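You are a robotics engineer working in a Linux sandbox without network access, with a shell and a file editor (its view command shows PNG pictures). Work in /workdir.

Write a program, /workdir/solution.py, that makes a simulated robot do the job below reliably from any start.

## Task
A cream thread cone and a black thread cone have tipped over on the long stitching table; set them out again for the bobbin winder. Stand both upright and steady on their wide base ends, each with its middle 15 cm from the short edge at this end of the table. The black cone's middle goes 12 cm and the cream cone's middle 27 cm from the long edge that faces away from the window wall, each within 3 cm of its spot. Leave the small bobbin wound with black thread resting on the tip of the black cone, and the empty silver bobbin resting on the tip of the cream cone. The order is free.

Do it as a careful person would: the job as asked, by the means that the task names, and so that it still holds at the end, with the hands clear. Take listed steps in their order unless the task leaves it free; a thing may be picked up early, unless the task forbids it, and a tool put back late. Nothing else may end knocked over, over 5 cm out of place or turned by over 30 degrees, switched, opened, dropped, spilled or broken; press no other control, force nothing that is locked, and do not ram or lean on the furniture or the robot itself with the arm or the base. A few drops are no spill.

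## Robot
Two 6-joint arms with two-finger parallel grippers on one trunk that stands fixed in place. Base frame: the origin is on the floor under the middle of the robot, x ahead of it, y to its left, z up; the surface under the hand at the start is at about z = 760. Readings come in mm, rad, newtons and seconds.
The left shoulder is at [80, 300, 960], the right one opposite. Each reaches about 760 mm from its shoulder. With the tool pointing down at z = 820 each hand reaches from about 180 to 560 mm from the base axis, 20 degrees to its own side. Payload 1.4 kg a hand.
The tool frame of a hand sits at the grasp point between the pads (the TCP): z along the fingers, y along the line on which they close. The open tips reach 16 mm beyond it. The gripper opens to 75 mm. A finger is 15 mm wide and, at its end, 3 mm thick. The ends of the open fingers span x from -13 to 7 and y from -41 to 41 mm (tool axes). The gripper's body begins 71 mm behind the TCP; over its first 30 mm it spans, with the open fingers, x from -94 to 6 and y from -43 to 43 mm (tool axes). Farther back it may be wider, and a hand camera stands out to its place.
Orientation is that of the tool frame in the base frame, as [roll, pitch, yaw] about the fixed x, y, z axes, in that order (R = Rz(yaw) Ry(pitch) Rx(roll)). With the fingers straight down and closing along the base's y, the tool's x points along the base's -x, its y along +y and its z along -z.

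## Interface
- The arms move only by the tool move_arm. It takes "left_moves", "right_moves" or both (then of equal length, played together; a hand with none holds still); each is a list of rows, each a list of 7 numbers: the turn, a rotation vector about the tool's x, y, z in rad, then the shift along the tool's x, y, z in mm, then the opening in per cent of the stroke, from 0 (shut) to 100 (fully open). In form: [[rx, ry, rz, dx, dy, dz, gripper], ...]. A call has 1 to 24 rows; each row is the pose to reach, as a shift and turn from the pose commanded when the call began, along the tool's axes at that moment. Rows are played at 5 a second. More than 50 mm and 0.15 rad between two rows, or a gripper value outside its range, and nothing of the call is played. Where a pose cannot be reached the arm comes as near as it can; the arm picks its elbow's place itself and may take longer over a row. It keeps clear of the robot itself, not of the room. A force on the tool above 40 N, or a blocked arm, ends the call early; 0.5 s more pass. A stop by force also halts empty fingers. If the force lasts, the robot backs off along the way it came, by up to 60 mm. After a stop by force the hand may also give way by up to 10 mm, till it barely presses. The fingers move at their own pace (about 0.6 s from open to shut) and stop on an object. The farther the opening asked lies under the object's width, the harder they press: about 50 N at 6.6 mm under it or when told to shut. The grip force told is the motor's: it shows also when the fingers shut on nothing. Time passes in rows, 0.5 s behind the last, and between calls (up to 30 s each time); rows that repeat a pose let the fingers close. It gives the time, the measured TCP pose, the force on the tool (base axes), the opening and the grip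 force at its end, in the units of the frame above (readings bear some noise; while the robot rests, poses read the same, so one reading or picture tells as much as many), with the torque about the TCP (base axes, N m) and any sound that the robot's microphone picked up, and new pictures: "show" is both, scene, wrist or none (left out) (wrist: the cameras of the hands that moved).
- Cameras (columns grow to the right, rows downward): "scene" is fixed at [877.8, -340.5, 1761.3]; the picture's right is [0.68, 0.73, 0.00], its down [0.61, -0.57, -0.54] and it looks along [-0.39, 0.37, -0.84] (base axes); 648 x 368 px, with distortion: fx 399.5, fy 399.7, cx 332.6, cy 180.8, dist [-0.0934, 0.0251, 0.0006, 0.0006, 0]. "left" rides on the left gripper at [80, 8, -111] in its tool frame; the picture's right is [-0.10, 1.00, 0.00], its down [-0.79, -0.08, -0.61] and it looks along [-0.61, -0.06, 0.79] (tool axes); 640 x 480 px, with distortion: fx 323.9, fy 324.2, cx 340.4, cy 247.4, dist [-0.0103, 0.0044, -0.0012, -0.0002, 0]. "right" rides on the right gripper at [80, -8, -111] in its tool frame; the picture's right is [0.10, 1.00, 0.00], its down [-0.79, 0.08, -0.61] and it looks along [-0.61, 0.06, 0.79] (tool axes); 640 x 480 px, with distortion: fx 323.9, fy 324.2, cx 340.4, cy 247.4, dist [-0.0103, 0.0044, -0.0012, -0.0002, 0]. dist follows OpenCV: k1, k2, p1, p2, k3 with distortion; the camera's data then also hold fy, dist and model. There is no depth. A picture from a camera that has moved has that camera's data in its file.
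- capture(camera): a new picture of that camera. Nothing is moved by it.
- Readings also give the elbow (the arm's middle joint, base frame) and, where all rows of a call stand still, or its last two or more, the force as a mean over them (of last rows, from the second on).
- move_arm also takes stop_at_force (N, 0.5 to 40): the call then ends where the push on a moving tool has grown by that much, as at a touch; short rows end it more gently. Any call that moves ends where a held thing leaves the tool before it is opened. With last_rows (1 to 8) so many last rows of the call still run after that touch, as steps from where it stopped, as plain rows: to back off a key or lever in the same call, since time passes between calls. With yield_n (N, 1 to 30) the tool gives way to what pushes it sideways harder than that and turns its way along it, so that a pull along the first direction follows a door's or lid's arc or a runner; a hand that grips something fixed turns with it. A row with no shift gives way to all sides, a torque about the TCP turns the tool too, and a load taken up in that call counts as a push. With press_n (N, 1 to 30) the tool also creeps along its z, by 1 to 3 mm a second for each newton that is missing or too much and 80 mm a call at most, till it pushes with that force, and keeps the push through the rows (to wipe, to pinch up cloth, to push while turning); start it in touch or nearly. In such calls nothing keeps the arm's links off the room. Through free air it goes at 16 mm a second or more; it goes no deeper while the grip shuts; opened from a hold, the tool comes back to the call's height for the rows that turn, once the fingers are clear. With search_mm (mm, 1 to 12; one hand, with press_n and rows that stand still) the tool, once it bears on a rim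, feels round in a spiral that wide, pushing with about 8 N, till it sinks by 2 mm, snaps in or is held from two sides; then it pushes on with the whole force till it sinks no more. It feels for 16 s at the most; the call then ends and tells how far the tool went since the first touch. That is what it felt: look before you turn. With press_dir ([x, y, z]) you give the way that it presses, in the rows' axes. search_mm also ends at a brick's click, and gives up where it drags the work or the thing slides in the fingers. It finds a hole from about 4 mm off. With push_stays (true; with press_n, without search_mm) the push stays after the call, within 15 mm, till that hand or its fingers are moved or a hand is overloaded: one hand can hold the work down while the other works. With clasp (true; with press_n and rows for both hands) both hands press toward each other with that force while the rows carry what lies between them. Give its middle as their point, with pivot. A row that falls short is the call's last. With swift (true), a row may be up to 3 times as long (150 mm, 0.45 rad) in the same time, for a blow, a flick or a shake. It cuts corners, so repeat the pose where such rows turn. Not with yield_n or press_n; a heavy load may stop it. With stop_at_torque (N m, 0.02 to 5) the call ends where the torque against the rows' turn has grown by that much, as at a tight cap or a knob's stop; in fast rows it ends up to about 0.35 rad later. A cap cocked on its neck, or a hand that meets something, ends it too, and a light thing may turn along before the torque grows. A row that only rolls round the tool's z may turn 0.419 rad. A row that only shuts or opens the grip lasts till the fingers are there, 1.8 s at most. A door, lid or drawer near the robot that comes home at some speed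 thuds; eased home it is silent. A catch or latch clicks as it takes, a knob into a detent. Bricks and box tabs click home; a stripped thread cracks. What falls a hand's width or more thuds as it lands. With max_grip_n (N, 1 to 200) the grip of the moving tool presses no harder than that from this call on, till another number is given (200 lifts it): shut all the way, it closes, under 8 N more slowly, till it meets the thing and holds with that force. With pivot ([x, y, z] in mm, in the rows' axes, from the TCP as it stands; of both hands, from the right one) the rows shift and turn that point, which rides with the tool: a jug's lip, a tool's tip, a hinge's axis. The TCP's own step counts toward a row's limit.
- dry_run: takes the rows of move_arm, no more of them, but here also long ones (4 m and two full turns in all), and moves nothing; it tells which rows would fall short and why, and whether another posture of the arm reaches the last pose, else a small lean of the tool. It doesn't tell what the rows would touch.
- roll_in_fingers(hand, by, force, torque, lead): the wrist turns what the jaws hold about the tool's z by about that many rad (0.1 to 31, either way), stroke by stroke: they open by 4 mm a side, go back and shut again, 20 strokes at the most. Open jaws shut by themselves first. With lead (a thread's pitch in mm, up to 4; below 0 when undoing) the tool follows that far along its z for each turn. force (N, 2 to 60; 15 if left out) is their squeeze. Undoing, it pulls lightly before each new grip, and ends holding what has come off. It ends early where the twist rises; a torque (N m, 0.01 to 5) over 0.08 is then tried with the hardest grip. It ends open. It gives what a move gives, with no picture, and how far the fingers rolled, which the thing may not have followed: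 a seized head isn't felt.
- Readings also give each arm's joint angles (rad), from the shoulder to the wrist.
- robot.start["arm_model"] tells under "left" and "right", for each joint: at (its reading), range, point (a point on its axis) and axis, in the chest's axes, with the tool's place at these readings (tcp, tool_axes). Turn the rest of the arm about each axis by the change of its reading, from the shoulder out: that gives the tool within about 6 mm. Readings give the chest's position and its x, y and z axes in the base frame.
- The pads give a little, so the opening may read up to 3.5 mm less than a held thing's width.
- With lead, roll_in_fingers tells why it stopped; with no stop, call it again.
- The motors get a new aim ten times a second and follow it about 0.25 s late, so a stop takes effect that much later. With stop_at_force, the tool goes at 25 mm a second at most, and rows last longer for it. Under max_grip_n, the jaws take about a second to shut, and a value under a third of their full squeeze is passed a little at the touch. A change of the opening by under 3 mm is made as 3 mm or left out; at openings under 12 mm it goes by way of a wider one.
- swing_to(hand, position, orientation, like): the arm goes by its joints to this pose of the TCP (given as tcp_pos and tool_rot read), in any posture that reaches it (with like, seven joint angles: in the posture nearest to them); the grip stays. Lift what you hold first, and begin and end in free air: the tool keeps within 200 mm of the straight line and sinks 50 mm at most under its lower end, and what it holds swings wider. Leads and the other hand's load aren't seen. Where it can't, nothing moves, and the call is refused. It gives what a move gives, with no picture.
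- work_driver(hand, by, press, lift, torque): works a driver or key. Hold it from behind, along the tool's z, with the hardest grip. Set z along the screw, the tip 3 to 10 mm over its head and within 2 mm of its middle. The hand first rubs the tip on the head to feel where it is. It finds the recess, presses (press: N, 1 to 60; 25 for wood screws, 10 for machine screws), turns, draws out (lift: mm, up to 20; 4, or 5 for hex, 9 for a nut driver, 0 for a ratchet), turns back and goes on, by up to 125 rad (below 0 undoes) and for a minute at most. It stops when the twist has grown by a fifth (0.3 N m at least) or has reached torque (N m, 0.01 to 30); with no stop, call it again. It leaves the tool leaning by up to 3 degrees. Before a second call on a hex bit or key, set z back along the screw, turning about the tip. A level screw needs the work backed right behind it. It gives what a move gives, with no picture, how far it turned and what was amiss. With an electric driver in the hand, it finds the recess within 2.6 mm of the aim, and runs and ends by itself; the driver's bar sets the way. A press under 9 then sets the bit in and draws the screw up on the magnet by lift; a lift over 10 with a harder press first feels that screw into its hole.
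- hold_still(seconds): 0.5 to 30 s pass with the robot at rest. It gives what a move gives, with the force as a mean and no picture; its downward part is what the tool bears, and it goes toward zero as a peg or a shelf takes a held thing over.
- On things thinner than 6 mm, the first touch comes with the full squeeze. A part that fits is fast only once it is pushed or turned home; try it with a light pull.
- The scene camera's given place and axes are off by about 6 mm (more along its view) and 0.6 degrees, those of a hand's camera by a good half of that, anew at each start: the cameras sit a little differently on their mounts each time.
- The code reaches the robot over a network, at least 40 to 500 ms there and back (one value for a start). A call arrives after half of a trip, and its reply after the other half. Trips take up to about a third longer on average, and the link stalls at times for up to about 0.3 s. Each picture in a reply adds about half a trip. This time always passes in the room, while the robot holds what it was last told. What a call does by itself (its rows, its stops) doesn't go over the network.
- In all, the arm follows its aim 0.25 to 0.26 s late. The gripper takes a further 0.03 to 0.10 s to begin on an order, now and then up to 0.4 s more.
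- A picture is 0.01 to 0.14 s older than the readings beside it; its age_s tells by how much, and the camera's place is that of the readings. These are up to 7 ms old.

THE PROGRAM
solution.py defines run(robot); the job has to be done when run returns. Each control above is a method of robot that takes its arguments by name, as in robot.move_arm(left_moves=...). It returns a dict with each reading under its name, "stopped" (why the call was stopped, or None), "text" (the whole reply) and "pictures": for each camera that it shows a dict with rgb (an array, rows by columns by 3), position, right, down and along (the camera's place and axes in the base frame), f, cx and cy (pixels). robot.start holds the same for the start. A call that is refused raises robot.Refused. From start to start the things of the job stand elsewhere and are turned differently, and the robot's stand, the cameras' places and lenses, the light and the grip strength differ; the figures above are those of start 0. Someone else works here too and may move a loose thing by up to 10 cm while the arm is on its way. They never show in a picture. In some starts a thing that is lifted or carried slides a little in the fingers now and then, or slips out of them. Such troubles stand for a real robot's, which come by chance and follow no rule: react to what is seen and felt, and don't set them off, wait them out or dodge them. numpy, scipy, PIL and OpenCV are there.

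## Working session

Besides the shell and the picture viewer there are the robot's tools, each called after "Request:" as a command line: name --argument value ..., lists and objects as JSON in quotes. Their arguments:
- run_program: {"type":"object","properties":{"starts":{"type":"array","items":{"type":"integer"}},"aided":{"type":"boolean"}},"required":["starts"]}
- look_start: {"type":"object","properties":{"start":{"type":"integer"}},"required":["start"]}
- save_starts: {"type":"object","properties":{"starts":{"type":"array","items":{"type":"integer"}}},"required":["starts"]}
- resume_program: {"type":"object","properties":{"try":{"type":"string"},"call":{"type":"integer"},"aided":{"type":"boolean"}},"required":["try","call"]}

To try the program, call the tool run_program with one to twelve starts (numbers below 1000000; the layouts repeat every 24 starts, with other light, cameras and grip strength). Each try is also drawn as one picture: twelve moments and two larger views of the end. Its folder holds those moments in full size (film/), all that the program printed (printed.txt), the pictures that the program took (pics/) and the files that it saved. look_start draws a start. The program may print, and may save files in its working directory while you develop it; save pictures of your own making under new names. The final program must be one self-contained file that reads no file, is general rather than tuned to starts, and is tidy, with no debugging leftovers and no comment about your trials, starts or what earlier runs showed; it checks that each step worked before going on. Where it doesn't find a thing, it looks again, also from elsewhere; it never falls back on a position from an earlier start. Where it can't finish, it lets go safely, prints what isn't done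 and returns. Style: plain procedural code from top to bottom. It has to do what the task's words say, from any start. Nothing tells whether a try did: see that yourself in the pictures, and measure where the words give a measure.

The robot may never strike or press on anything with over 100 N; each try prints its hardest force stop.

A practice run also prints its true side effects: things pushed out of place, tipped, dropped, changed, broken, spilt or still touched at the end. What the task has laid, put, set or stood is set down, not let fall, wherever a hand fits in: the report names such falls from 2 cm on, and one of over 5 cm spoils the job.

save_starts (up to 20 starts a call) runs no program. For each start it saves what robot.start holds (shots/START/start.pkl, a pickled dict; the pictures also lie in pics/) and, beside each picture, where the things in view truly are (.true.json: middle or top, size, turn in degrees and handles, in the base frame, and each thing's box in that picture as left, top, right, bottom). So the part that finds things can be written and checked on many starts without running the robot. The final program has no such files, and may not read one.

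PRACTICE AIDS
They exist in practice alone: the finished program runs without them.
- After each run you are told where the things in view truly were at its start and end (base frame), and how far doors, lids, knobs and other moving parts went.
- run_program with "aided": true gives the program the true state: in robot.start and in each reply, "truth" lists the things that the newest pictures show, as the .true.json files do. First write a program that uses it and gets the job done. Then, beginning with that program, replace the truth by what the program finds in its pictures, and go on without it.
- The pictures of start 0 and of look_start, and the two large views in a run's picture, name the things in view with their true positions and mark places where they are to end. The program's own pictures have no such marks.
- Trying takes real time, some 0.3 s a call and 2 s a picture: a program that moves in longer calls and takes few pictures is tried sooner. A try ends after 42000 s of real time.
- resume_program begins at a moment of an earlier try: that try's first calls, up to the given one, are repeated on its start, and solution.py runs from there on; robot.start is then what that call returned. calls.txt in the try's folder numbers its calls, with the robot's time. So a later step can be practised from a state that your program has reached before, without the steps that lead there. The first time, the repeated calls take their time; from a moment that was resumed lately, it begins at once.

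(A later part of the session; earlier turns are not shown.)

```bash
cd /workdir/dev && cat p2_vision.py
```

```text
# ---------------------------------------------------------------- pictures

FINGER_CORNERS = np.array([(7, 0, 16), (7, 3, 16), (-9, 0, 16), (-17, 0, 0), (7, 0, -71), (7, 30, -52), (7, 30, -71),
                           (-94, 0, -66), (-94, 30, -66)])
BODY_CORNERS = np.array([(x, y, z) for x in (7, -94) for y in (-48, 48) for z in (-62, -101)])
FINGER_END = np.array([(6, 0.5, 16), (6, 3.2, 16), (6, 7.6, -10), (-4.2, 0.5, 16), (-20.3, 0, 0)])
EDGE_NORMALS = np.float32([(np.cos(angle), np.sin(angle)) for angle in np.arange(12) * np.pi / 12])


def project(view, points):
    """Pixel columns and rows of points; those behind the camera land far outside the picture."""
    seen = (points - view.position) @ view.axes.T
    depth = np.maximum(seen[..., 2], 1e-3)
    x, y = np.clip(seen[..., 0] / depth, -3, 3), np.clip(seen[..., 1] / depth, -3, 3)
    k1, k2, p1, p2, k3 = view.dist
    r2 = np.minimum(x * x + y * y, 2.0)
    radial = 1 + r2 * (k1 + r2 * (k2 + r2 * k3))
    bent = np.stack([x * radial + 2 * p1 * x * y + p2 * (r2 + 2 * x * x),
                     y * radial + 2 * p2 * x * y + p1 * (r2 + 2 * y * y)], -1)
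    return view.middle + view.focal * bent


def pixels_per_mm(view, points):
    return view.focal[0] / np.maximum((points - view.position) @ view.axes[2], 1.0)


def in_picture(view, pixels, border=2):
    return np.all((pixels >= border) & (pixels < np.array(view.rgb.shape[1::-1]) - 1 - border), axis=-1)


def sample(image, pixels):
    """Values of an image between its pixels."""
    if image.ndim == 3:
        return np.stack([sample(image[..., k], pixels) for k in range(image.shape[2])], -1)
    return ndimage.map_coordinates(image, [pixels[..., 1], pixels[..., 0]], output=float, order=1, mode="nearest")


def cover(view, bodies):
    """Mark the parts of a picture that these balls hide."""
    for ball in bodies:
        sight = ball[:3] - view.position
        if sight @ view.axes[2] > ball[3]:
            across = unit(np.cross(sight, view.axes[1]))
            angles = np.linspace(0, 2 * np.pi, 16, endpoint=False)[:, None]
            rim = ball[:3] + ball[3] * (np.cos(angles) * across + np.sin(angles) * np.cross(unit(sight), across))
            cv2.fillConvexPoly(view.hidden, np.round(project(view, rim)).astype(np.int32), 1)


def sharp_edges(rgb):
    """The gradient at sharp edges, in units of the picture's grain; soft shadows are left out."""
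    def gradient(sigma):
        smooth = cv2.GaussianBlur(rgb.astype(np.float32), (0, 0), sigma)
        return np.stack([cv2.Scharr(smooth, -1, 1, 0), cv2.Scharr(smooth, -1, 0, 1)], -1) / 32.0

    def brightness_and_tint(g):
        return np.stack([g.mean(2), (g[:, :, 1] - g[:, :, 2]) / 2, (g[:, :, 1] - g[:, :, 0]) / 2], 2)

    fine, coarse = brightness_and_tint(gradient(0.8)), brightness_and_tint(gradient(2.6))
    size = np.linalg.norm(fine, axis=-1) + 1e-6
    sharp = np.clip(size - np.sum(fine * coarse, -1) / size, 0, size)
    bright = rgb.mean(2) > 0.6 * np.percentile(rgb, 90)
    grain = 0.6 + 1.5 * np.median(size[bright], axis=0)
    edges = fine * (sharp / size / grain)[..., None]
    best = np.argmax(sharp / grain, axis=2)[..., None, None]
    return np.take_along_axis(edges, best, 2)[:, :, 0]


def glare_in(rgb):
    """Where a picture is burnt out, so that it shows no edges."""
    grey = cv2.GaussianBlur(rgb.mean(2), (0, 0), 1.0)
    return cv2.erode((grey > 0.975 * np.percentile(grey, 99.5)).astype(np.uint8), np.ones((3, 3), np.uint8))


def make_view(picture):
    rgb = np.asarray(picture["rgb"])
    return SimpleNamespace(
        rgb=rgb, edges=sharp_edges(rgb), glare=glare_in(rgb), hidden=np.zeros(rgb.shape[:2], np.uint8), hand=None,
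        position=np.array(picture["position"], float), dist=picture.get("dist", np.zeros(5)),
        axes=np.array([picture["right"], picture["down"], picture["along"]], float),
        focal=np.array([picture["f"], picture.get("fy", picture["f"])]),
        middle=np.array([picture["cx"], picture["cy"]]))


def mount_error(view, place, axes, opening):
    """How far a hand's camera sits from its given place, as the fingertips in its picture tell; else None."""
    grey = view.rgb.mean(2).astype(np.float32)
    slopes, misses = [], []
    for side in (1, -1):
        corners = place + ((FINGER_END + [0, opening / 2, 0]) * [1, side, 1]) @ axes.T
        pixels = project(view, corners)
        left, top = np.round(pixels[0]).astype(int) - [16, 8]
        wedge = np.full((256, 256), 255, np.uint8)
        cv2.fillConvexPoly(wedge, cv2.convexHull(((pixels - [left, top] + 0.5) * 8).astype(np.int32)), 0)
        wedge = cv2.resize(wedge.astype(np.float32), (32, 32), interpolation=cv2.INTER_AREA)
        likeness = cv2.matchTemplate(grey[top - 30:top + 62, left - 30:left + 62],
                                     cv2.GaussianBlur(wedge, (0, 0), 0.7), cv2.TM_CCOEFF_NORMED)
        _, best, _, where = cv2.minMaxLoc(cv2.resize(likeness, None, fx=5, fy=5, interpolation=cv2.INTER_CUBIC))
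        if best < 0.9:
            return None
        slopes.append((project(view, corners[0] - axes.T) - pixels[0]).T)
        misses.append((np.array(where) - 2) / 5 - 30)
    error, residue = np.linalg.lstsq(np.vstack(slopes), np.hstack(misses), rcond=None)[:2]
    return error if residue[0] < 5.0 else None


def steady_picture(job, camera):
    """A picture that is like the one before it; a hand may sway for a while without its readings showing it."""
    before = None
    for count in range(8):
        picture = job.robot.capture(camera=camera)["pictures"][camera]
        small = cv2.resize(np.asarray(picture["rgb"], np.float32).mean(2), (160, 120), interpolation=cv2.INTER_AREA)
        if camera == "scene" or count and np.percentile(np.abs(small / small.mean() - before), 99) < 0.25:
            break
        if count:
            job.reply = job.robot.hold_still(seconds=0.5)
        before = small / small.mean()
    return picture


def look(job, camera):
    """A new picture, in which what the robot and the rail hide is marked."""
    view = make_view(steady_picture(job, camera))
    if camera == "scene":
        cover(view, job.rail - [0, 0, 0, 8])
    for hand in SIDE:
        place, axes = read_pose(job, hand)
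        opening = job.reply[hand + "_opening"]
        if hand == camera:
            error = mount_error(view, place, axes, opening) if job.load[hand] is None else None
            job.mount_errors[hand] += [] if error is None else [error]
            view.position = view.position + axes @ np.median(job.mount_errors[hand] or [np.zeros(3)], axis=0)
            view.hand = place
            finger = FINGER_CORNERS + [0, opening / 2, 0]
            for corners in (finger, finger * [1, -1, 1], BODY_CORNERS):
                pixels = np.round(project(view, place + corners @ axes.T)).astype(np.int32)
                cv2.fillConvexPoly(view.hidden, cv2.convexHull(pixels), 1)
        else:
            cover(view, arm_balls(hand, joints_for(hand, place, axes), opening))
    view.hidden = cv2.dilate(view.hidden, np.ones((5, 5), np.uint8))
    return view


# ---------------------------------------------------------------- fitting round things to the edges in a picture

def outline(view, thing):
    """Points on the visible rims and sides of a round thing, and the direction of the edge at each."""
    heights, radii = thing.shape.T
    spacing = radii.max() / 6.5
    sight = view.position - thing.centre
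    towards = unit(sight - (sight @ thing.axis) * thing.axis)
    frame = np.array([towards, np.cross(thing.axis, towards), thing.axis])
    eye = frame @ sight
    face_out, face_up = np.r_[0, np.diff(heights), 0], np.r_[-1, -np.diff(radii), 1]
    points, tangents = [], []
    for k, (height, radius) in enumerate(thing.shape):
        angles = np.linspace(0, 2 * np.pi, int(2 * np.pi * np.sqrt(radius * radii.max()) / spacing), endpoint=False)
        facing = [face_out[j] * (eye[0] * np.cos(angles) - radius) + face_up[j] * (eye[2] - height) > 0
                  for j in (k, k + 1)]
        convex = face_out[k] * face_up[k + 1] > face_up[k] * face_out[k + 1]
        angles = angles[facing[0] | facing[1] if convex else facing[0] & facing[1]]
        points.append(np.column_stack([radius * np.cos(angles), radius * np.sin(angles), 0 * angles + height]))
        tangents.append(np.column_stack([-np.sin(angles), np.cos(angles), 0 * angles]))
        if face_out[k + 1] > 2 * spacing:
            graze = (radius - face_up[k + 1] * (eye[2] - height) / face_out[k + 1]) / max(eye[0], 1e-6)
            for side in (-1, 1) if abs(graze) < 1 else ():
                ends = np.column_stack([np.outer(radii[k:k + 2], [graze, side * np.sqrt(1 - graze ** 2)]),
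                                        heights[k:k + 2]])
                line = np.linspace(*ends, int(1.5 * face_out[k + 1] / spacing) + 2)[1:-1]
                points.append(line)
                tangents.append(np.tile(unit(ends[1] - ends[0]), (len(line), 1)))
    points, tangents = np.vstack(points), np.vstack(tangents)
    cuts = np.linspace(heights[0], heights[-1], 20)[1:-1]
    cut_heights, cut_radii = np.r_[heights, cuts], np.r_[radii, np.interp(cuts, heights, radii)]
    rays = eye - points
    share = (cut_heights - points[:, 2:]) / (rays[:, 2:] + 1e-9)
    off_axis = np.hypot(points[:, :1] + share * rays[:, :1], points[:, 1:2] + share * rays[:, 1:2])
    free = ~np.any((share > 1e-6) & (share < 1) & (off_axis < cut_radii - 0.15), axis=1)
    return thing.centre + points[free] @ frame, tangents[free] @ frame


def outline_in_picture(view, thing):
    """The points of an outline, their pixels, the normals there and the share of the outline's length at each."""
    points, tangents = outline(view, thing)
    pixels = project(view, points)
    along = project(view, points + 0.2 * tangents) - pixels
    lengths = np.linalg.norm(along, axis=1) / pixels_per_mm(view, points)
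    return points, pixels, unit(along)[:, ::-1] * [1, -1], lengths / (lengths.sum() + 1e-9)


def edge_match(edges, normals):
    """From 0 to 1: how clearly there is an edge across these normals."""
    power = edges[..., 0] ** 2 + edges[..., 1] ** 2 + 1e-6
    aligned = (edges[..., 0] * normals[..., 0] + edges[..., 1] * normals[..., 1]) ** 2 / power
    return power / (1 + power) * (aligned ** 2) ** 2


def refine(view, start, guess, loose):
    """Shift and tilt a thing till its outline lies on the picture's edges, and score the match.

    loose tells how far it may be from the guess: shifts along and turns about x, y and z.
    """
    change = np.r_[start.centre - guess.centre, np.cross(guess.axis, start.axis)]
    thing = start
    first_reach = np.clip(0.13 * guess.shape[:, 1].max() * pixels_per_mm(view, guess.centre), 2.0, 8.0)
    for reach in np.geomspace(first_reach, 1.3, 7):
        points, pixels, normals, shares = outline_in_picture(view, thing)
        shown = in_picture(view, pixels) & (sample(view.hidden, pixels) == 0)
        if shown.sum() < 12:
            return Thing(shape=guess.shape, centre=guess.centre, axis=guess.axis, score=0.0, merit=-1.0)
        points, pixels, normals, shares = points[shown], pixels[shown], normals[shown], shares[shown]
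        offsets = np.arange(-np.ceil(2 * reach), np.ceil(2 * reach) + 1)
        edges = sample(view.edges, pixels[:, None] + offsets[:, None] * normals[:, None])
        across = np.abs(np.sum(edges * normals[:, None], -1))
        before, peak, after = across[:, :-2], across[:, 1:-1], across[:, 2:]
        places = offsets[1:-1] + 0.5 * (after - before) / np.maximum(2 * peak - before - after, 1e-6)
        match = edge_match(edges, normals[:, None])[:, 1:-1] * (peak >= before) * (peak > after)
        match *= np.exp(-0.5 * (places / reach) ** 2)
        best = np.arange(len(points)), match.argmax(1)
        miss, weight = np.where(match[best] > 0, places[best], 0.0), match[best]
        moves = np.array([np.broadcast_to(e, points.shape) for e in np.eye(3)]
                         + [np.cross(e, points - thing.centre) for e in np.eye(3)])
        slopes = 1e3 * np.sum((project(view, points + 1e-3 * moves) - pixels) * normals, -1).T
        stiffness = 3.0 / np.square(loose)
        change = change + np.linalg.solve(slopes.T @ (weight[:, None] * slopes) + np.diag(stiffness),
                                          slopes.T @ (weight * miss) - stiffness * change)
        thing = Thing(shape=guess.shape, centre=guess.centre + change[:3],
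                      axis=Rotation.from_rotvec(change[3:]).apply(guess.axis))
    telling = shares * (1.0 - 0.7 * sample(view.glare, pixels) * (1.0 - weight))
    facing = np.square(normals @ EDGE_NORMALS.T) * telling[:, None]
    on_average, at_worst = weight @ telling / telling.sum(), np.min(weight @ facing / (facing.sum(0) + 1e-6))
    thing.score = (on_average + at_worst) / 2 * min(shares.sum() / 0.75, 1.0)
    thing.merit = thing.score - 0.01 * np.sum(np.square(change / loose))
    return thing


def fit(view, guess, loose):
    """Refine from the guess, then again from jolted copies of the best fit, which escape a false hold."""
    best = refine(view, guess, guess, loose)
    size = guess.shape[:, 1].max()
    for count, jolt in enumerate(np.random.default_rng(0).normal(size=(12, 7))):
        if count >= 2 and best.score < 0.18:
            break
        sight = unit(best.centre - view.position)
        centre = best.centre + 0.07 * size * jolt[:3] + sight * jolt[3] * min(loose[2], 12.0)
        axis = Rotation.from_rotvec(jolt[4:] * np.minimum(loose[3:], 0.05)).apply(unit(best.axis + 0.3 * guess.axis))
        again = refine(view, Thing(shape=guess.shape, centre=centre, axis=axis), guess, loose)
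        best = max(best, again, key=lambda thing: thing.merit)
    return best


def edge_maps(view, reach):
    """For each direction, how near each pixel is to such an edge; the picture gets a blank frame."""
    disc = cv2.getStructuringElement(cv2.MORPH_ELLIPSE, (2 * reach + 1, 2 * reach + 1))
    maps = [edge_match(view.edges, normal) * (view.hidden == 0) for normal in EDGE_NORMALS]
    maps = np.array([cv2.GaussianBlur(cv2.dilate(m, disc), (0, 0), 0.6 * reach) for m in maps])
    return np.pad(maps - 0.8 * maps.mean(0), ((0, 0), (1, 1), (1, 1)))


def search(view, shape, centres, axes, step, count, loose=None):
    """The best fits of a shape among all these centres (step mm apart) and axes, the best first."""
    plain = (np.linalg.norm(view.edges, axis=-1) < 1.5) | (view.hidden > 0)
    to_edge = sample(cv2.distanceTransform(plain.astype(np.uint8), cv2.DIST_L2, 3), project(view, centres))
    centres = centres[in_picture(view, project(view, centres), -30)
                      & ((centres - view.position) @ view.axes[2] > 70.0)
                      & (to_edge < 1.2 * shape[:, 1].max() * pixels_per_mm(view, centres))]
    if len(centres) == 0:
        return []
    cell = max(40.0, 0.17 * np.linalg.norm(centres - view.position, axis=1).min())
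    _, cell_of = np.unique(np.floor(centres / cell), axis=0, return_inverse=True)
    maps, scores, best_axes = {}, np.full(len(centres), -1.0), np.zeros((len(centres), 3))
    for index in range(cell_of.max() + 1):
        members = np.flatnonzero(cell_of.ravel() == index)
        middle = centres[members].mean(0)
        reach = int(np.clip(round(0.55 * step * pixels_per_mm(view, middle)), 1, 5))
        if reach not in maps:
            maps[reach] = edge_maps(view, reach)
        shifts = project(view, centres[members]) - project(view, middle)
        for axis in axes:
            _, pixels, normals, shares = outline_in_picture(view, Thing(shape=shape, centre=middle, axis=axis))
            bins = np.abs(normals @ EDGE_NORMALS.T).argmax(1)
            columns = np.clip(pixels[:, 0] + shifts[:, :1] + 1.5, 0, view.rgb.shape[1] + 1).astype(int)
            rows = np.clip(pixels[:, 1] + shifts[:, 1:] + 1.5, 0, view.rgb.shape[0] + 1).astype(int)
            score = maps[reach][bins, rows, columns] @ shares
            better = score > scores[members]
            scores[members[better]], best_axes[members[better]] = score[better], axis
    found = []
    while len(found) < count and scores.max() > 0.05:
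        best = scores.argmax()
        guess = Thing(shape=shape, centre=centres[best], axis=best_axes[best])
        found.append(fit(view, guess, looseness(view, guess.centre) if loose is None else loose))
        scores[np.linalg.norm(centres - centres[best], axis=1) < 0.6 * shape[:, 1].max()] = -1.0
    return sorted(found, key=lambda thing: -thing.merit)


def looseness(view, centre):
    """How far a thing that rests at a known height may seem shifted and turned; a hand's camera is less sure."""
    if view.hand is None:
        return np.array([15.0, 15.0, 1.5, 0.015, 0.015, 0.2])
    return np.array([15.0, 15.0, 4.0 + 0.03 * np.linalg.norm(centre - view.hand), 0.05, 0.05, 0.2])


def grid_round(centre, radius, step, plane=np.eye(3)[:2]):
    line = np.arange(-(radius // step), radius // step + 1) * step
    shifts = np.array(list(product(line, line)))
    return centre + shifts[np.linalg.norm(shifts, axis=1) <= radius] @ plane


def onto_plane(view, point, origin, normal):
    """The place on this plane that a picture shows at the same pixel as this point."""
    ray = point - view.position
    return view.position + ray * ((origin - view.position) @ normal) / (ray @ normal)


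def lying_axis(heading):
    """The axis of a lying cone whose base lies towards the heading, as seen from its tip."""
    return turn("z", heading) @ turn("y", -LYING_TILT) @ UP
```

```bash
cd /workdir/dev && cat p3_find.py
```

```text
# ---------------------------------------------------------------- what the pictures show

def colours_at(view, points):
    """The colours at these points; NaN where the picture does not show them."""
    pixels = project(view, points)
    shown = in_picture(view, pixels) & (sample(view.hidden, pixels) == 0)
    return np.where(shown[..., None], sample(view.rgb, pixels), np.nan)


def white_in(view):
    pixels = view.rgb[::4, ::4].reshape(-1, 3)
    return np.median(pixels[pixels.min(1) >= np.percentile(pixels.min(1), 85)], axis=0)


def is_coloured(view, colours):
    """Whether these are strong colours, once the camera's colour cast is taken out."""
    white = white_in(view)
    colours = colours * white.mean() / white
    return colours.max(-1) - colours.min(-1) > 0.3 * (colours.max(-1) + 25.0)


def step_up(view, points, inward):
    """How much lighter a picture is a step inward of these points than outward; 0 where it does not show them."""
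    inner, outer = (colours_at(view, points + sign * inward).mean(-1) for sign in (1, -1))
    return np.nan_to_num((inner - outer) / (inner + outer + 60.0))


def rough_table_in(view):
    """The corner where the near short edge meets the long edge away from the window, and the table's axes."""
    origin, white = np.array([0.0, 450.0, TABLE_Z]), np.percentile(view.rgb.mean(2), 95)
    along, across = np.arange(80.0, 800.0, 4.0), np.arange(0.0, 1200.0, 4.0)
    grid = np.stack(np.broadcast_arrays(along[:, None], across, 0.0), -1)
    width, options = int(TABLE_WIDTH / 4.0), []
    for angle in np.radians(np.arange(-15.0, 15.1, 1.5)):
        axes = np.diag([1.0, -1.0, 1.0]) @ turn("z", angle)
        points = origin + grid @ axes
        end, side = (np.tanh(5 * step_up(view, points, 8.0 * axes[k])) for k in (0, 1))
        end = np.cumsum(end * np.nan_to_num(colours_at(view, points + 20.0 * axes[0]).mean(-1) / white) ** 2, 1)
        side = np.cumsum(side[::-1], 0)[::-1]
        window_side = 0.6 * side[:, width:]  # it counts less, since the rail may look like it
        score = (end[:, width:] - end[:, :-width] + side[:, :-width] - window_side)[:len(along) // 2]
        options.append((score.max(), points[np.unravel_index(score.argmax(), score.shape)], axes))
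    return max(options, key=lambda option: option[0])[1:]


def table_in(view):
    """The table's corner and axes, fitted to the two edges there; None unless both are plain to see."""
    corner, axes = rough_table_in(view)
    short, long = np.arange(15.0, TABLE_WIDTH - 10.0, 6.0), np.arange(15.0, 370.0, 6.0)
    edge, runs = np.repeat([0, 1], [len(short), len(long)]), np.r_[short, long]
    slopes = np.column_stack([1 - edge, edge, runs * (2 * edge - 1)])
    for reach in (32.0, 12.0, 6.0):
        offsets, inward = np.arange(-reach, reach + 0.1, 0.5), axes[edge, None]
        rim = corner + runs[:, None] * axes[1 - edge]
        steps = step_up(view, rim[:, None] + offsets[:, None] * inward, 2.5 * inward)
        misses = offsets[steps.argmax(1)]
        weights = found = (steps.max(1) > 0.1) & (np.abs(misses) < reach)
        for _ in range(6):
            shift = np.linalg.lstsq(slopes * weights[:, None], misses * weights, rcond=None)[0]
            weights = found / np.hypot(1, (slopes @ shift - misses) / 1.5)
        corner, axes = corner + shift[:2] @ axes[:2], axes @ turn("z", shift[2])
    shown = np.bincount(edge, np.isfinite(colours_at(view, rim)[:, 0]))
    if np.any(np.bincount(edge, found) < np.maximum(0.6 * shown, 10)):
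        return None
    return corner - TOP_INSET * (axes[0] + axes[1]), axes


def lightness(view, points):
    """From -1 where a picture is dark to 1 where it is as light as the table; NaN where it does not show the points."""
    return np.tanh(4.0 * (colours_at(view, points).mean(-1) / np.percentile(view.rgb[::4, ::4].mean(2), 95) - 0.6))


def edge_near(view, rim, inward, reach):
    """The straight edge of the table's top that a picture shows near this line of points, and where it is plain."""
    offsets, span = np.linspace(-reach, reach, 61), (2.5 + reach / 20) * inward
    places = rim[:, None] + offsets[:, None] * inward
    steps = np.nan_to_num(lightness(view, places + span) - lightness(view, places - span))
    light_outside = np.nancumsum(np.maximum(lightness(view, places), 0.0), axis=1) * reach / 750
    ends = np.nonzero(np.abs(offsets - offsets[:, None]) < 0.3 * level_distance(rim[0], rim[-1]))
    rows, lines = np.arange(len(rim)), np.rint(np.linspace(*ends, len(rim))).astype(int).T
    best = lines[(steps - light_outside)[rows, lines].sum(1).argmax()]
    return offsets[best], steps[rows, best] > 0.3


def set_right(job, view):
    """Shift and turn a hand's view till the table's three edges lie where it shows them; gives whether they do."""
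    short, long = np.arange(15.0, TABLE_WIDTH - 10.0, 6.0), np.arange(15.0, 360.0, 4.0)
    rims = [on_table(job, *edge, -BEVEL) for edge in ((0.0, short), (long, 0.0), (long, TABLE_WIDTH))]
    inwards = job.table_axes[[0, 1, 1]] * [[1.0], [1.0], [-1.0]]
    position, axes, change, stiffness = view.position, view.axes, np.zeros(6), np.diag(9.0 / TABLE_LOOSENESS ** 2)
    for reach in np.geomspace(140.0, 6.0, 6):
        slopes, misses = [], []
        for rim, inward in zip(rims, inwards):
            offsets, plain = edge_near(view, rim, inward, reach)
            rays = (rim + np.outer(offsets, inward) - view.position)[plain]
            gains = np.outer(rays @ inward / rays[:, 2], UP) - inward
            slopes.append(np.hstack([gains, np.cross(rays, gains)]))
            misses.append(offsets[plain])
        slope, miss = np.vstack(slopes), np.hstack(misses)
        change = change + np.linalg.solve(slope.T @ slope + stiffness, slope.T @ miss - stiffness @ change)
        view.position, view.axes = position + change[:3], Rotation.from_rotvec(change[3:]).apply(axes)
    view.hand = None  # its place no longer hangs on the hand's readings
    return min(map(len, misses)) >= 35 and np.linalg.norm(change[:3]) < 60.0


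def table_grid(job, step):
    """Places on the part of the table that the arms can work on, and a little beyond its edges."""
    along, across = np.meshgrid(np.arange(-25.0, 580.0, step), np.arange(-25.0, TABLE_WIDTH, step))
    return on_table(job, along.ravel(), across.ravel())


def clutter_in(job, view):
    """Balls for the coloured things on the table: they stand wherever a whole column looks coloured."""
    places = table_grid(job, 25.0)
    places = places[table_margin(job, places) > 0]
    taken = places[is_coloured(view, colours_at(view, places[:, None] + np.outer([6, 40, 75], UP))).all(1)]
    return np.vstack([balls(taken + height * UP, 20.0) for height in (20.0, 50.0, 80.0, 105.0)])


def band_pixels(view, thing, lower, upper):
    """Pixels that show a round thing between two rims (height, radius)."""
    towards = unit(np.cross(thing.axis, np.cross(view.position - thing.centre, thing.axis)))
    angles = np.linspace(-np.pi, np.pi, 36, endpoint=False)[:, None]
    outward = np.cos(angles) * towards + np.sin(angles) * np.cross(thing.axis, towards)
    normals = unit((upper[0] - lower[0]) * outward + (lower[1] - upper[1]) * thing.axis)
    points = np.array([thing.centre + height * thing.axis + radius * outward
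                       for height, radius in np.linspace(lower, upper, 8)[1:-1]])
    pixels = project(view, points[np.sum(unit(view.position - points) * normals, -1) > 0.3])
    return pixels[in_picture(view, pixels) & (sample(view.hidden, pixels) == 0)]


def is_plain(view, thing):
    """Whether a fit looks as plain as a cone's side or a bobbin's top, unlike print or a heap of things."""
    pixels = band_pixels(view, thing, *(CONE[1:3] if thing.shape is CONE else [(5.75, 9.5), (5.75, 0.0)]))
    return np.sum(np.linalg.norm(sample(view.edges, pixels), axis=-1) > 1.5) < max(len(pixels) / 3, 4)


def cone_name(view, cone):
    """'black' or 'cream', by how light and how yellow the thread is beside the table; None if it is neither."""
    thread = sample(view.rgb, np.vstack([band_pixels(view, cone, *CONE[k:k + 2]) for k in (1, 2)]))
    if len(thread) < 9 or is_coloured(view, np.median(thread, axis=0)):
        return None
    white = white_in(view)
    not_overexposed = view.rgb[(view.rgb.max(2) < 245) & (view.rgb.min(2) > 0.55 * white.min())]
    cast = np.median(np.vstack([not_overexposed, white]), axis=0)
    red, green, blue = np.median(thread, axis=0) / cast * cast.mean() / white.mean()
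    creaminess = (red + green + blue) / 3 + 5.0 * ((red + green) / 2 - blue)
    return "black" if creaminess < 0.34 else "cream" if creaminess > 0.39 else None


def sound_fits(view, found, apart):
    """Those of these fits that are good, the best first, without any that is the same thing again."""
    kept = []
    for thing in sorted(found, key=lambda thing: -thing.merit):
        off_rays = [np.cross(thing.centre - other.centre, unit(other.centre - view.position)) for other in kept]
        if thing.score > FIRST_MATCH and is_plain(view, thing) and all(np.linalg.norm(v) > apart for v in off_rays):
            kept.append(thing)
    return kept


def cones_in(view, places):
    """The cones that lie or stand on these places of the table."""
    colours = colours_at(view, places + LYING_HEIGHT * UP)
    grey = places[np.isfinite(colours[:, 0]) & ~is_coloured(view, colours)]
    lying = [lying_axis(heading) for heading in np.radians(np.arange(0, 360, 9))]
    return sound_fits(view, search(view, CONE, grey + LYING_HEIGHT * UP, lying, 6.0, 6)
                      + search(view, CONE, places + CONE[-1, 0] * UP, [UP], 6.0, 3), 38.0)


def bobbins_in(view, places):
    return sound_fits(view, search(view, SOME_BOBBIN, places + SOME_BOBBIN[-1, 0] * UP, [UP], 2.5, 7), 16.0)


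def is_side_view(view, thing):
    return unit(view.position - thing.centre)[2] < np.sin(np.radians(22.0))


def sight(view, thing, radius):
    """Where a picture shows a thing that should be within this radius of its noted place; else None.

    From the side a bobbin shows which one it is, and then its size tells how far off it is.
    """
    is_cone = thing.shape is CONE
    if not is_cone and is_side_view(view, thing):
        ray = unit(thing.centre - view.position)
        centres = grid_round(thing.centre, radius, 2.0, np.linalg.svd(ray[None])[2][1:])
        found = [bobbin for shape, depth in product(BOBBINS.values(), (-14.0, 0.0, 14.0))
                 for bobbin in search(view, shape, centres + depth * ray, [UP], 2.0, 1, SIDE_LOOSENESS)]
    else:
        found = [fit(view, thing, looseness(view, thing.centre))]
        if found[0].score < 0.6:
            step = 4.0 if is_cone else 2.0
            axes = [thing.axis] if stands(thing) else [turn("z", angle) @ thing.axis for angle in (-0.1, 0.0, 0.1)]
            found += search(view, thing.shape, grid_round(thing.centre, radius, step), axes, step, 2)
    for other in sorted(found, key=lambda other: -other.score):
        doubt = np.interp(level_distance(other.centre, thing.centre), (15.0, 55.0), (BOBBIN_MATCH, FIRST_MATCH))
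        if other.score > (CONE_MATCH if is_cone else doubt) and is_plain(view, other):
            return other
    return None


def bobbin_on_tip(view, cone, name):
    """The bobbin that rests on this cone's tip; else None. Off the middle, the bare tip may look like one."""
    seat = seat_on(cone)
    for bobbin in search(view, BOBBINS[name], grid_round(seat, 12.0, 2.0), [cone.axis], 2.0, 3,
                         np.array([10.0, 10.0, 1.5, 0.02, 0.02, 0.2])):
        off_middle = np.linalg.norm(bobbin.centre - seat)
        if off_middle < 13.0 and bobbin.score > TIP_MATCH + 0.01 * off_middle:
            return bobbin
    return None


def hide(view, cone):
    """Keep a cone, and what may rest on its tip, from being taken for something else."""
    heights = np.array([-52.0, -38.0, -22.0, -5.0, 12.0, 30.0, 52.0, 64.0])
    cover(view, balls(cone.centre + np.outer(heights, cone.axis), [32, 31, 30, 28, 26, 25, 15, 16]))


def take_in(job, view):
    """Note the clutter, cones and bobbins that a hand's picture shows; gives the names of the things seen.

    The bobbins look alike: each gets the name of the nearest one known, and the fingers tell later which it is.
    """
    def in_sight(places):
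        return places[np.linalg.norm(places - view.position, axis=1) < 2.0 * (view.position[2] - TABLE_Z) + 60.0]

    job.clutter["hand"] = clutter_in(job, view)
    view, seen = SimpleNamespace(**{**vars(view), "hidden": view.hidden.copy()}), {}
    settled = {name: job.things[name] for name in SPOTS if name in job.done}
    for name, noted in settled.items():
        cone = sight(view, noted, 35.0)
        if cone is not None and cone_name(view, cone) in (name, None):
            seen[name] = cone
            hide(view, cone)
    if SPOTS.keys() - seen.keys():
        for cone in cones_in(view, in_sight(table_grid(job, 6.0))):
            name = cone_name(view, cone)
            if name is not None and level_distance(cone.centre, settled.get(name, cone).centre) < 160.0:
                seen.setdefault(name, cone)
            hide(view, cone)
    for name in settled.keys() - seen.keys():
        hide(view, settled[name])
    for bobbin in bobbins_in(view, in_sight(table_grid(job, 2.5))):
        apart = {name: level_distance(job.things[name].centre, bobbin.centre) if name in job.things else 90.0
                 for name in CONE_OF if name not in (*job.done, *seen, job.held)}
        if apart and min(apart.values()) < 140.0:
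            seen[min(apart, key=apart.get)] = bobbin
    job.things.update(seen)
    for name, noted in settled.items():
        if level_distance(job.things[name].centre, noted.centre) > MOST_SHIFT or not stands(job.things[name]):
            job.done.discard(name)
    if settled.keys() - job.done:
        raise Setback("a cone that stood on its spot has been moved")
    return seen.keys()


# ---------------------------------------------------------------- looking round

def find_table(job):
    """Find the table in the scene camera's picture; if the arms are in the way, they move and it looks again."""
    for shifts in ((0.0, 0.0), (110.0, 110.0), (-110.0, 110.0)):
        for hand, shift in zip(SIDE, shifts):
            park(job, hand, np.array([0.0, shift, 0.0]))
        view = look(job, "scene")
        table = table_in(view)
        if table is not None:
            job.corner, job.table_axes = table
            post = on_table(job, *RAIL_POST, np.arange(0.0, RAIL_HEIGHT, 20.0))
            bar = on_table(job, np.arange(RAIL_POST[0], 800.0, 20.0), RAIL_POST[1], RAIL_HEIGHT)
            job.rail = balls(np.vstack([post, bar]), 25.0)
            job.clutter["scene"] = clutter_in(job, view)
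            return


def look_from(job, poses):
    """A picture from the first of these poses (hand, place, axes) that the arm has a clear way to; else None."""
    for hand, place, axes in islice(poses, 20):
        path = route(job, hand, place, axes, STROKE)
        if path is not None:
            make_way(job, hand)
            if job.load[hand] is None:
                job.opening[hand] = STROKE
            go_along(job, hand, path)
            return look(job, hand)
    return None


def look_at(job, target, side, height, hands=tuple(SIDE)):
    """A picture of a place from a hand at this height over the table, facing as nearly as it can to this side."""
    options = []
    for hand in (hand for hand in hands if job.load[OTHER_HAND[hand]] is None):
        around = obstacles(job, hand)
        for heading, lean in product(np.radians(np.arange(-90, 91, 15)), np.radians((0, 15, 30, 45))):
            axes = tool_axes(heading, lean)
            place = target + axes[:, 2] * (TABLE_Z + height - target[2]) / axes[2, 2]
            room = room_at(job, hand, [place], axes, STROKE, around)
            if room > 15.0:
                cost = abs(heading - side) + abs(lean - 0.3) + effort(job, hand, place, axes) - min(room, 40.0) / 40
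                options.append((cost, hand, place, axes))
    return look_from(job, (option[1:] for option in sorted(options, key=lambda option: option[0])))


def survey(job):
    """Look over the table, from its end to where the arms' reach ends."""
    for along in WIDE_LOOKS:
        view = look_at(job, on_table(job, along, TABLE_WIDTH / 2), LOOKING_SIDES[0], 220.0)
        if view is not None:
            take_in(job, view)


def hunt(job, name):
    """Look for a thing round where it was last, then all over the table, from far and near and from several sides."""
    shifts = (0.0, -90.0) if name in job.last_seen else ()
    targets = [(job.last_seen[name] + shift * job.table_axes[0], 170.0) for shift in shifts]
    targets += [(on_table(job, along, TABLE_WIDTH / 2), 220.0) for along in WIDE_LOOKS[::-1]]
    targets += [(on_table(job, *place), 170.0) for place in product((80.0, 240.0, 400.0), (450.0, 290.0, 110.0))]
    for side, (target, height) in product(LOOKING_SIDES, targets):
        view = look_at(job, target, side, height)
        if view is not None and name in take_in(job, view):
            return True
    job.last_seen.pop(name, None)
    return False


def hunt_lost(job, names):
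    """Look for those of these things that are not where they were, so that the arms can keep off them."""
    for name in names:
        if name in job.last_seen and name not in (*job.things, *job.done, job.held):
            hunt(job, name)


def views_of(job, name, hand=None):
    """Pictures of a standing cone, one by one: from where this hand is, then from several sides."""
    if hand is not None:
        yield look(job, hand)
    for side in LOOKING_SIDES:
        view = look_at(job, job.things[name].centre + 20.0 * UP, side, 190.0)
        if view is not None:
            yield view


def overview_poses(job, across):
    """Poses high over the table's end, the best first; the trunk must not hide the short edge from the camera."""
    back = min(160.0, 2.0 * (on_table(job, 0.0, across)[0] - 175.0))
    for hand, height in product(("right", "left"), np.arange(400.0, 290.0, -10.0)):
        axes = tool_axes(0.0, np.arctan2(back, height) - 0.14)
        place = on_table(job, -back, across, height) - axes @ CAMERA_IN_TOOL
        if room_at(job, hand, [place], axes, STROKE, obstacles(job, hand)) > 15.0:
            yield hand, place, axes


def overviews(job, name):
    """Pictures of a cone's spot and the table's whole end, one by one, each set right by the table's edges."""
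    for across in OVERVIEWS[name]:
        view = look_from(job, overview_poses(job, across))
        if view is not None and set_right(job, view):
            yield view


def footing(view, cone):
    """How well the foot of a standing cone fits: an edge belongs at its rim, and none across the thread above it."""
    towards = unit((view.position - cone.centre) * [1, 1, 0])
    outward = np.array([turn("z", angle) @ towards for angle in np.linspace(-0.8, 0.8, 9)])[:, None]
    heights = np.arange(-65.0, 21.0, 2.5)[:, None]
    pixels = project(view, cone.centre + heights * UP + np.interp(heights, *CONE.T) * outward)
    match = edge_match(sample(view.edges, pixels), unit(pixels[:, -1:] - pixels[:, :1]))
    match *= sample(view.hidden, pixels) == 0
    return np.mean(match[:, :5].max(1) - match[:, 8:].max(1))


def upright(cone):
    """This cone as it would stand on the table."""
    return Thing(shape=CONE, centre=cone.centre * [1, 1, 0] + (TABLE_Z + CONE[-1, 0]) * UP, axis=UP)


def place_in_scene(job, cone):
    """Where on the table the scene camera shows this cone, which a hand holds upright on it; else None."""
    view = look(job, "scene")
    found = search(view, CONE, grid_round(upright(cone).centre, 40.0, 3.0), [UP], 3.0, 5)
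    seen = max(found, key=lambda other: other.merit + 0.3 * footing(view, other), default=None)
    return seen.centre if seen and seen.score > HELD_MATCH else None


def place_in_overview(job, name):
    """Where on the table an overview shows this standing cone; else None."""
    for view in overviews(job, name):
        seen = sight(view, upright(job.things[name]), 70.0)
        if seen is not None:
            return seen.centre
    return None


def shift_spots(job, read, shown):
    """Shift the spots by as much as a hand reads a cone off its place on the table; gives whether that is plausible."""
    plausible = shown is not None and level_distance(read, shown) < MOST_SHIFT
    if plausible:
        job.spot_shift = (read - shown) * [1, 1, 0]
    return plausible
```

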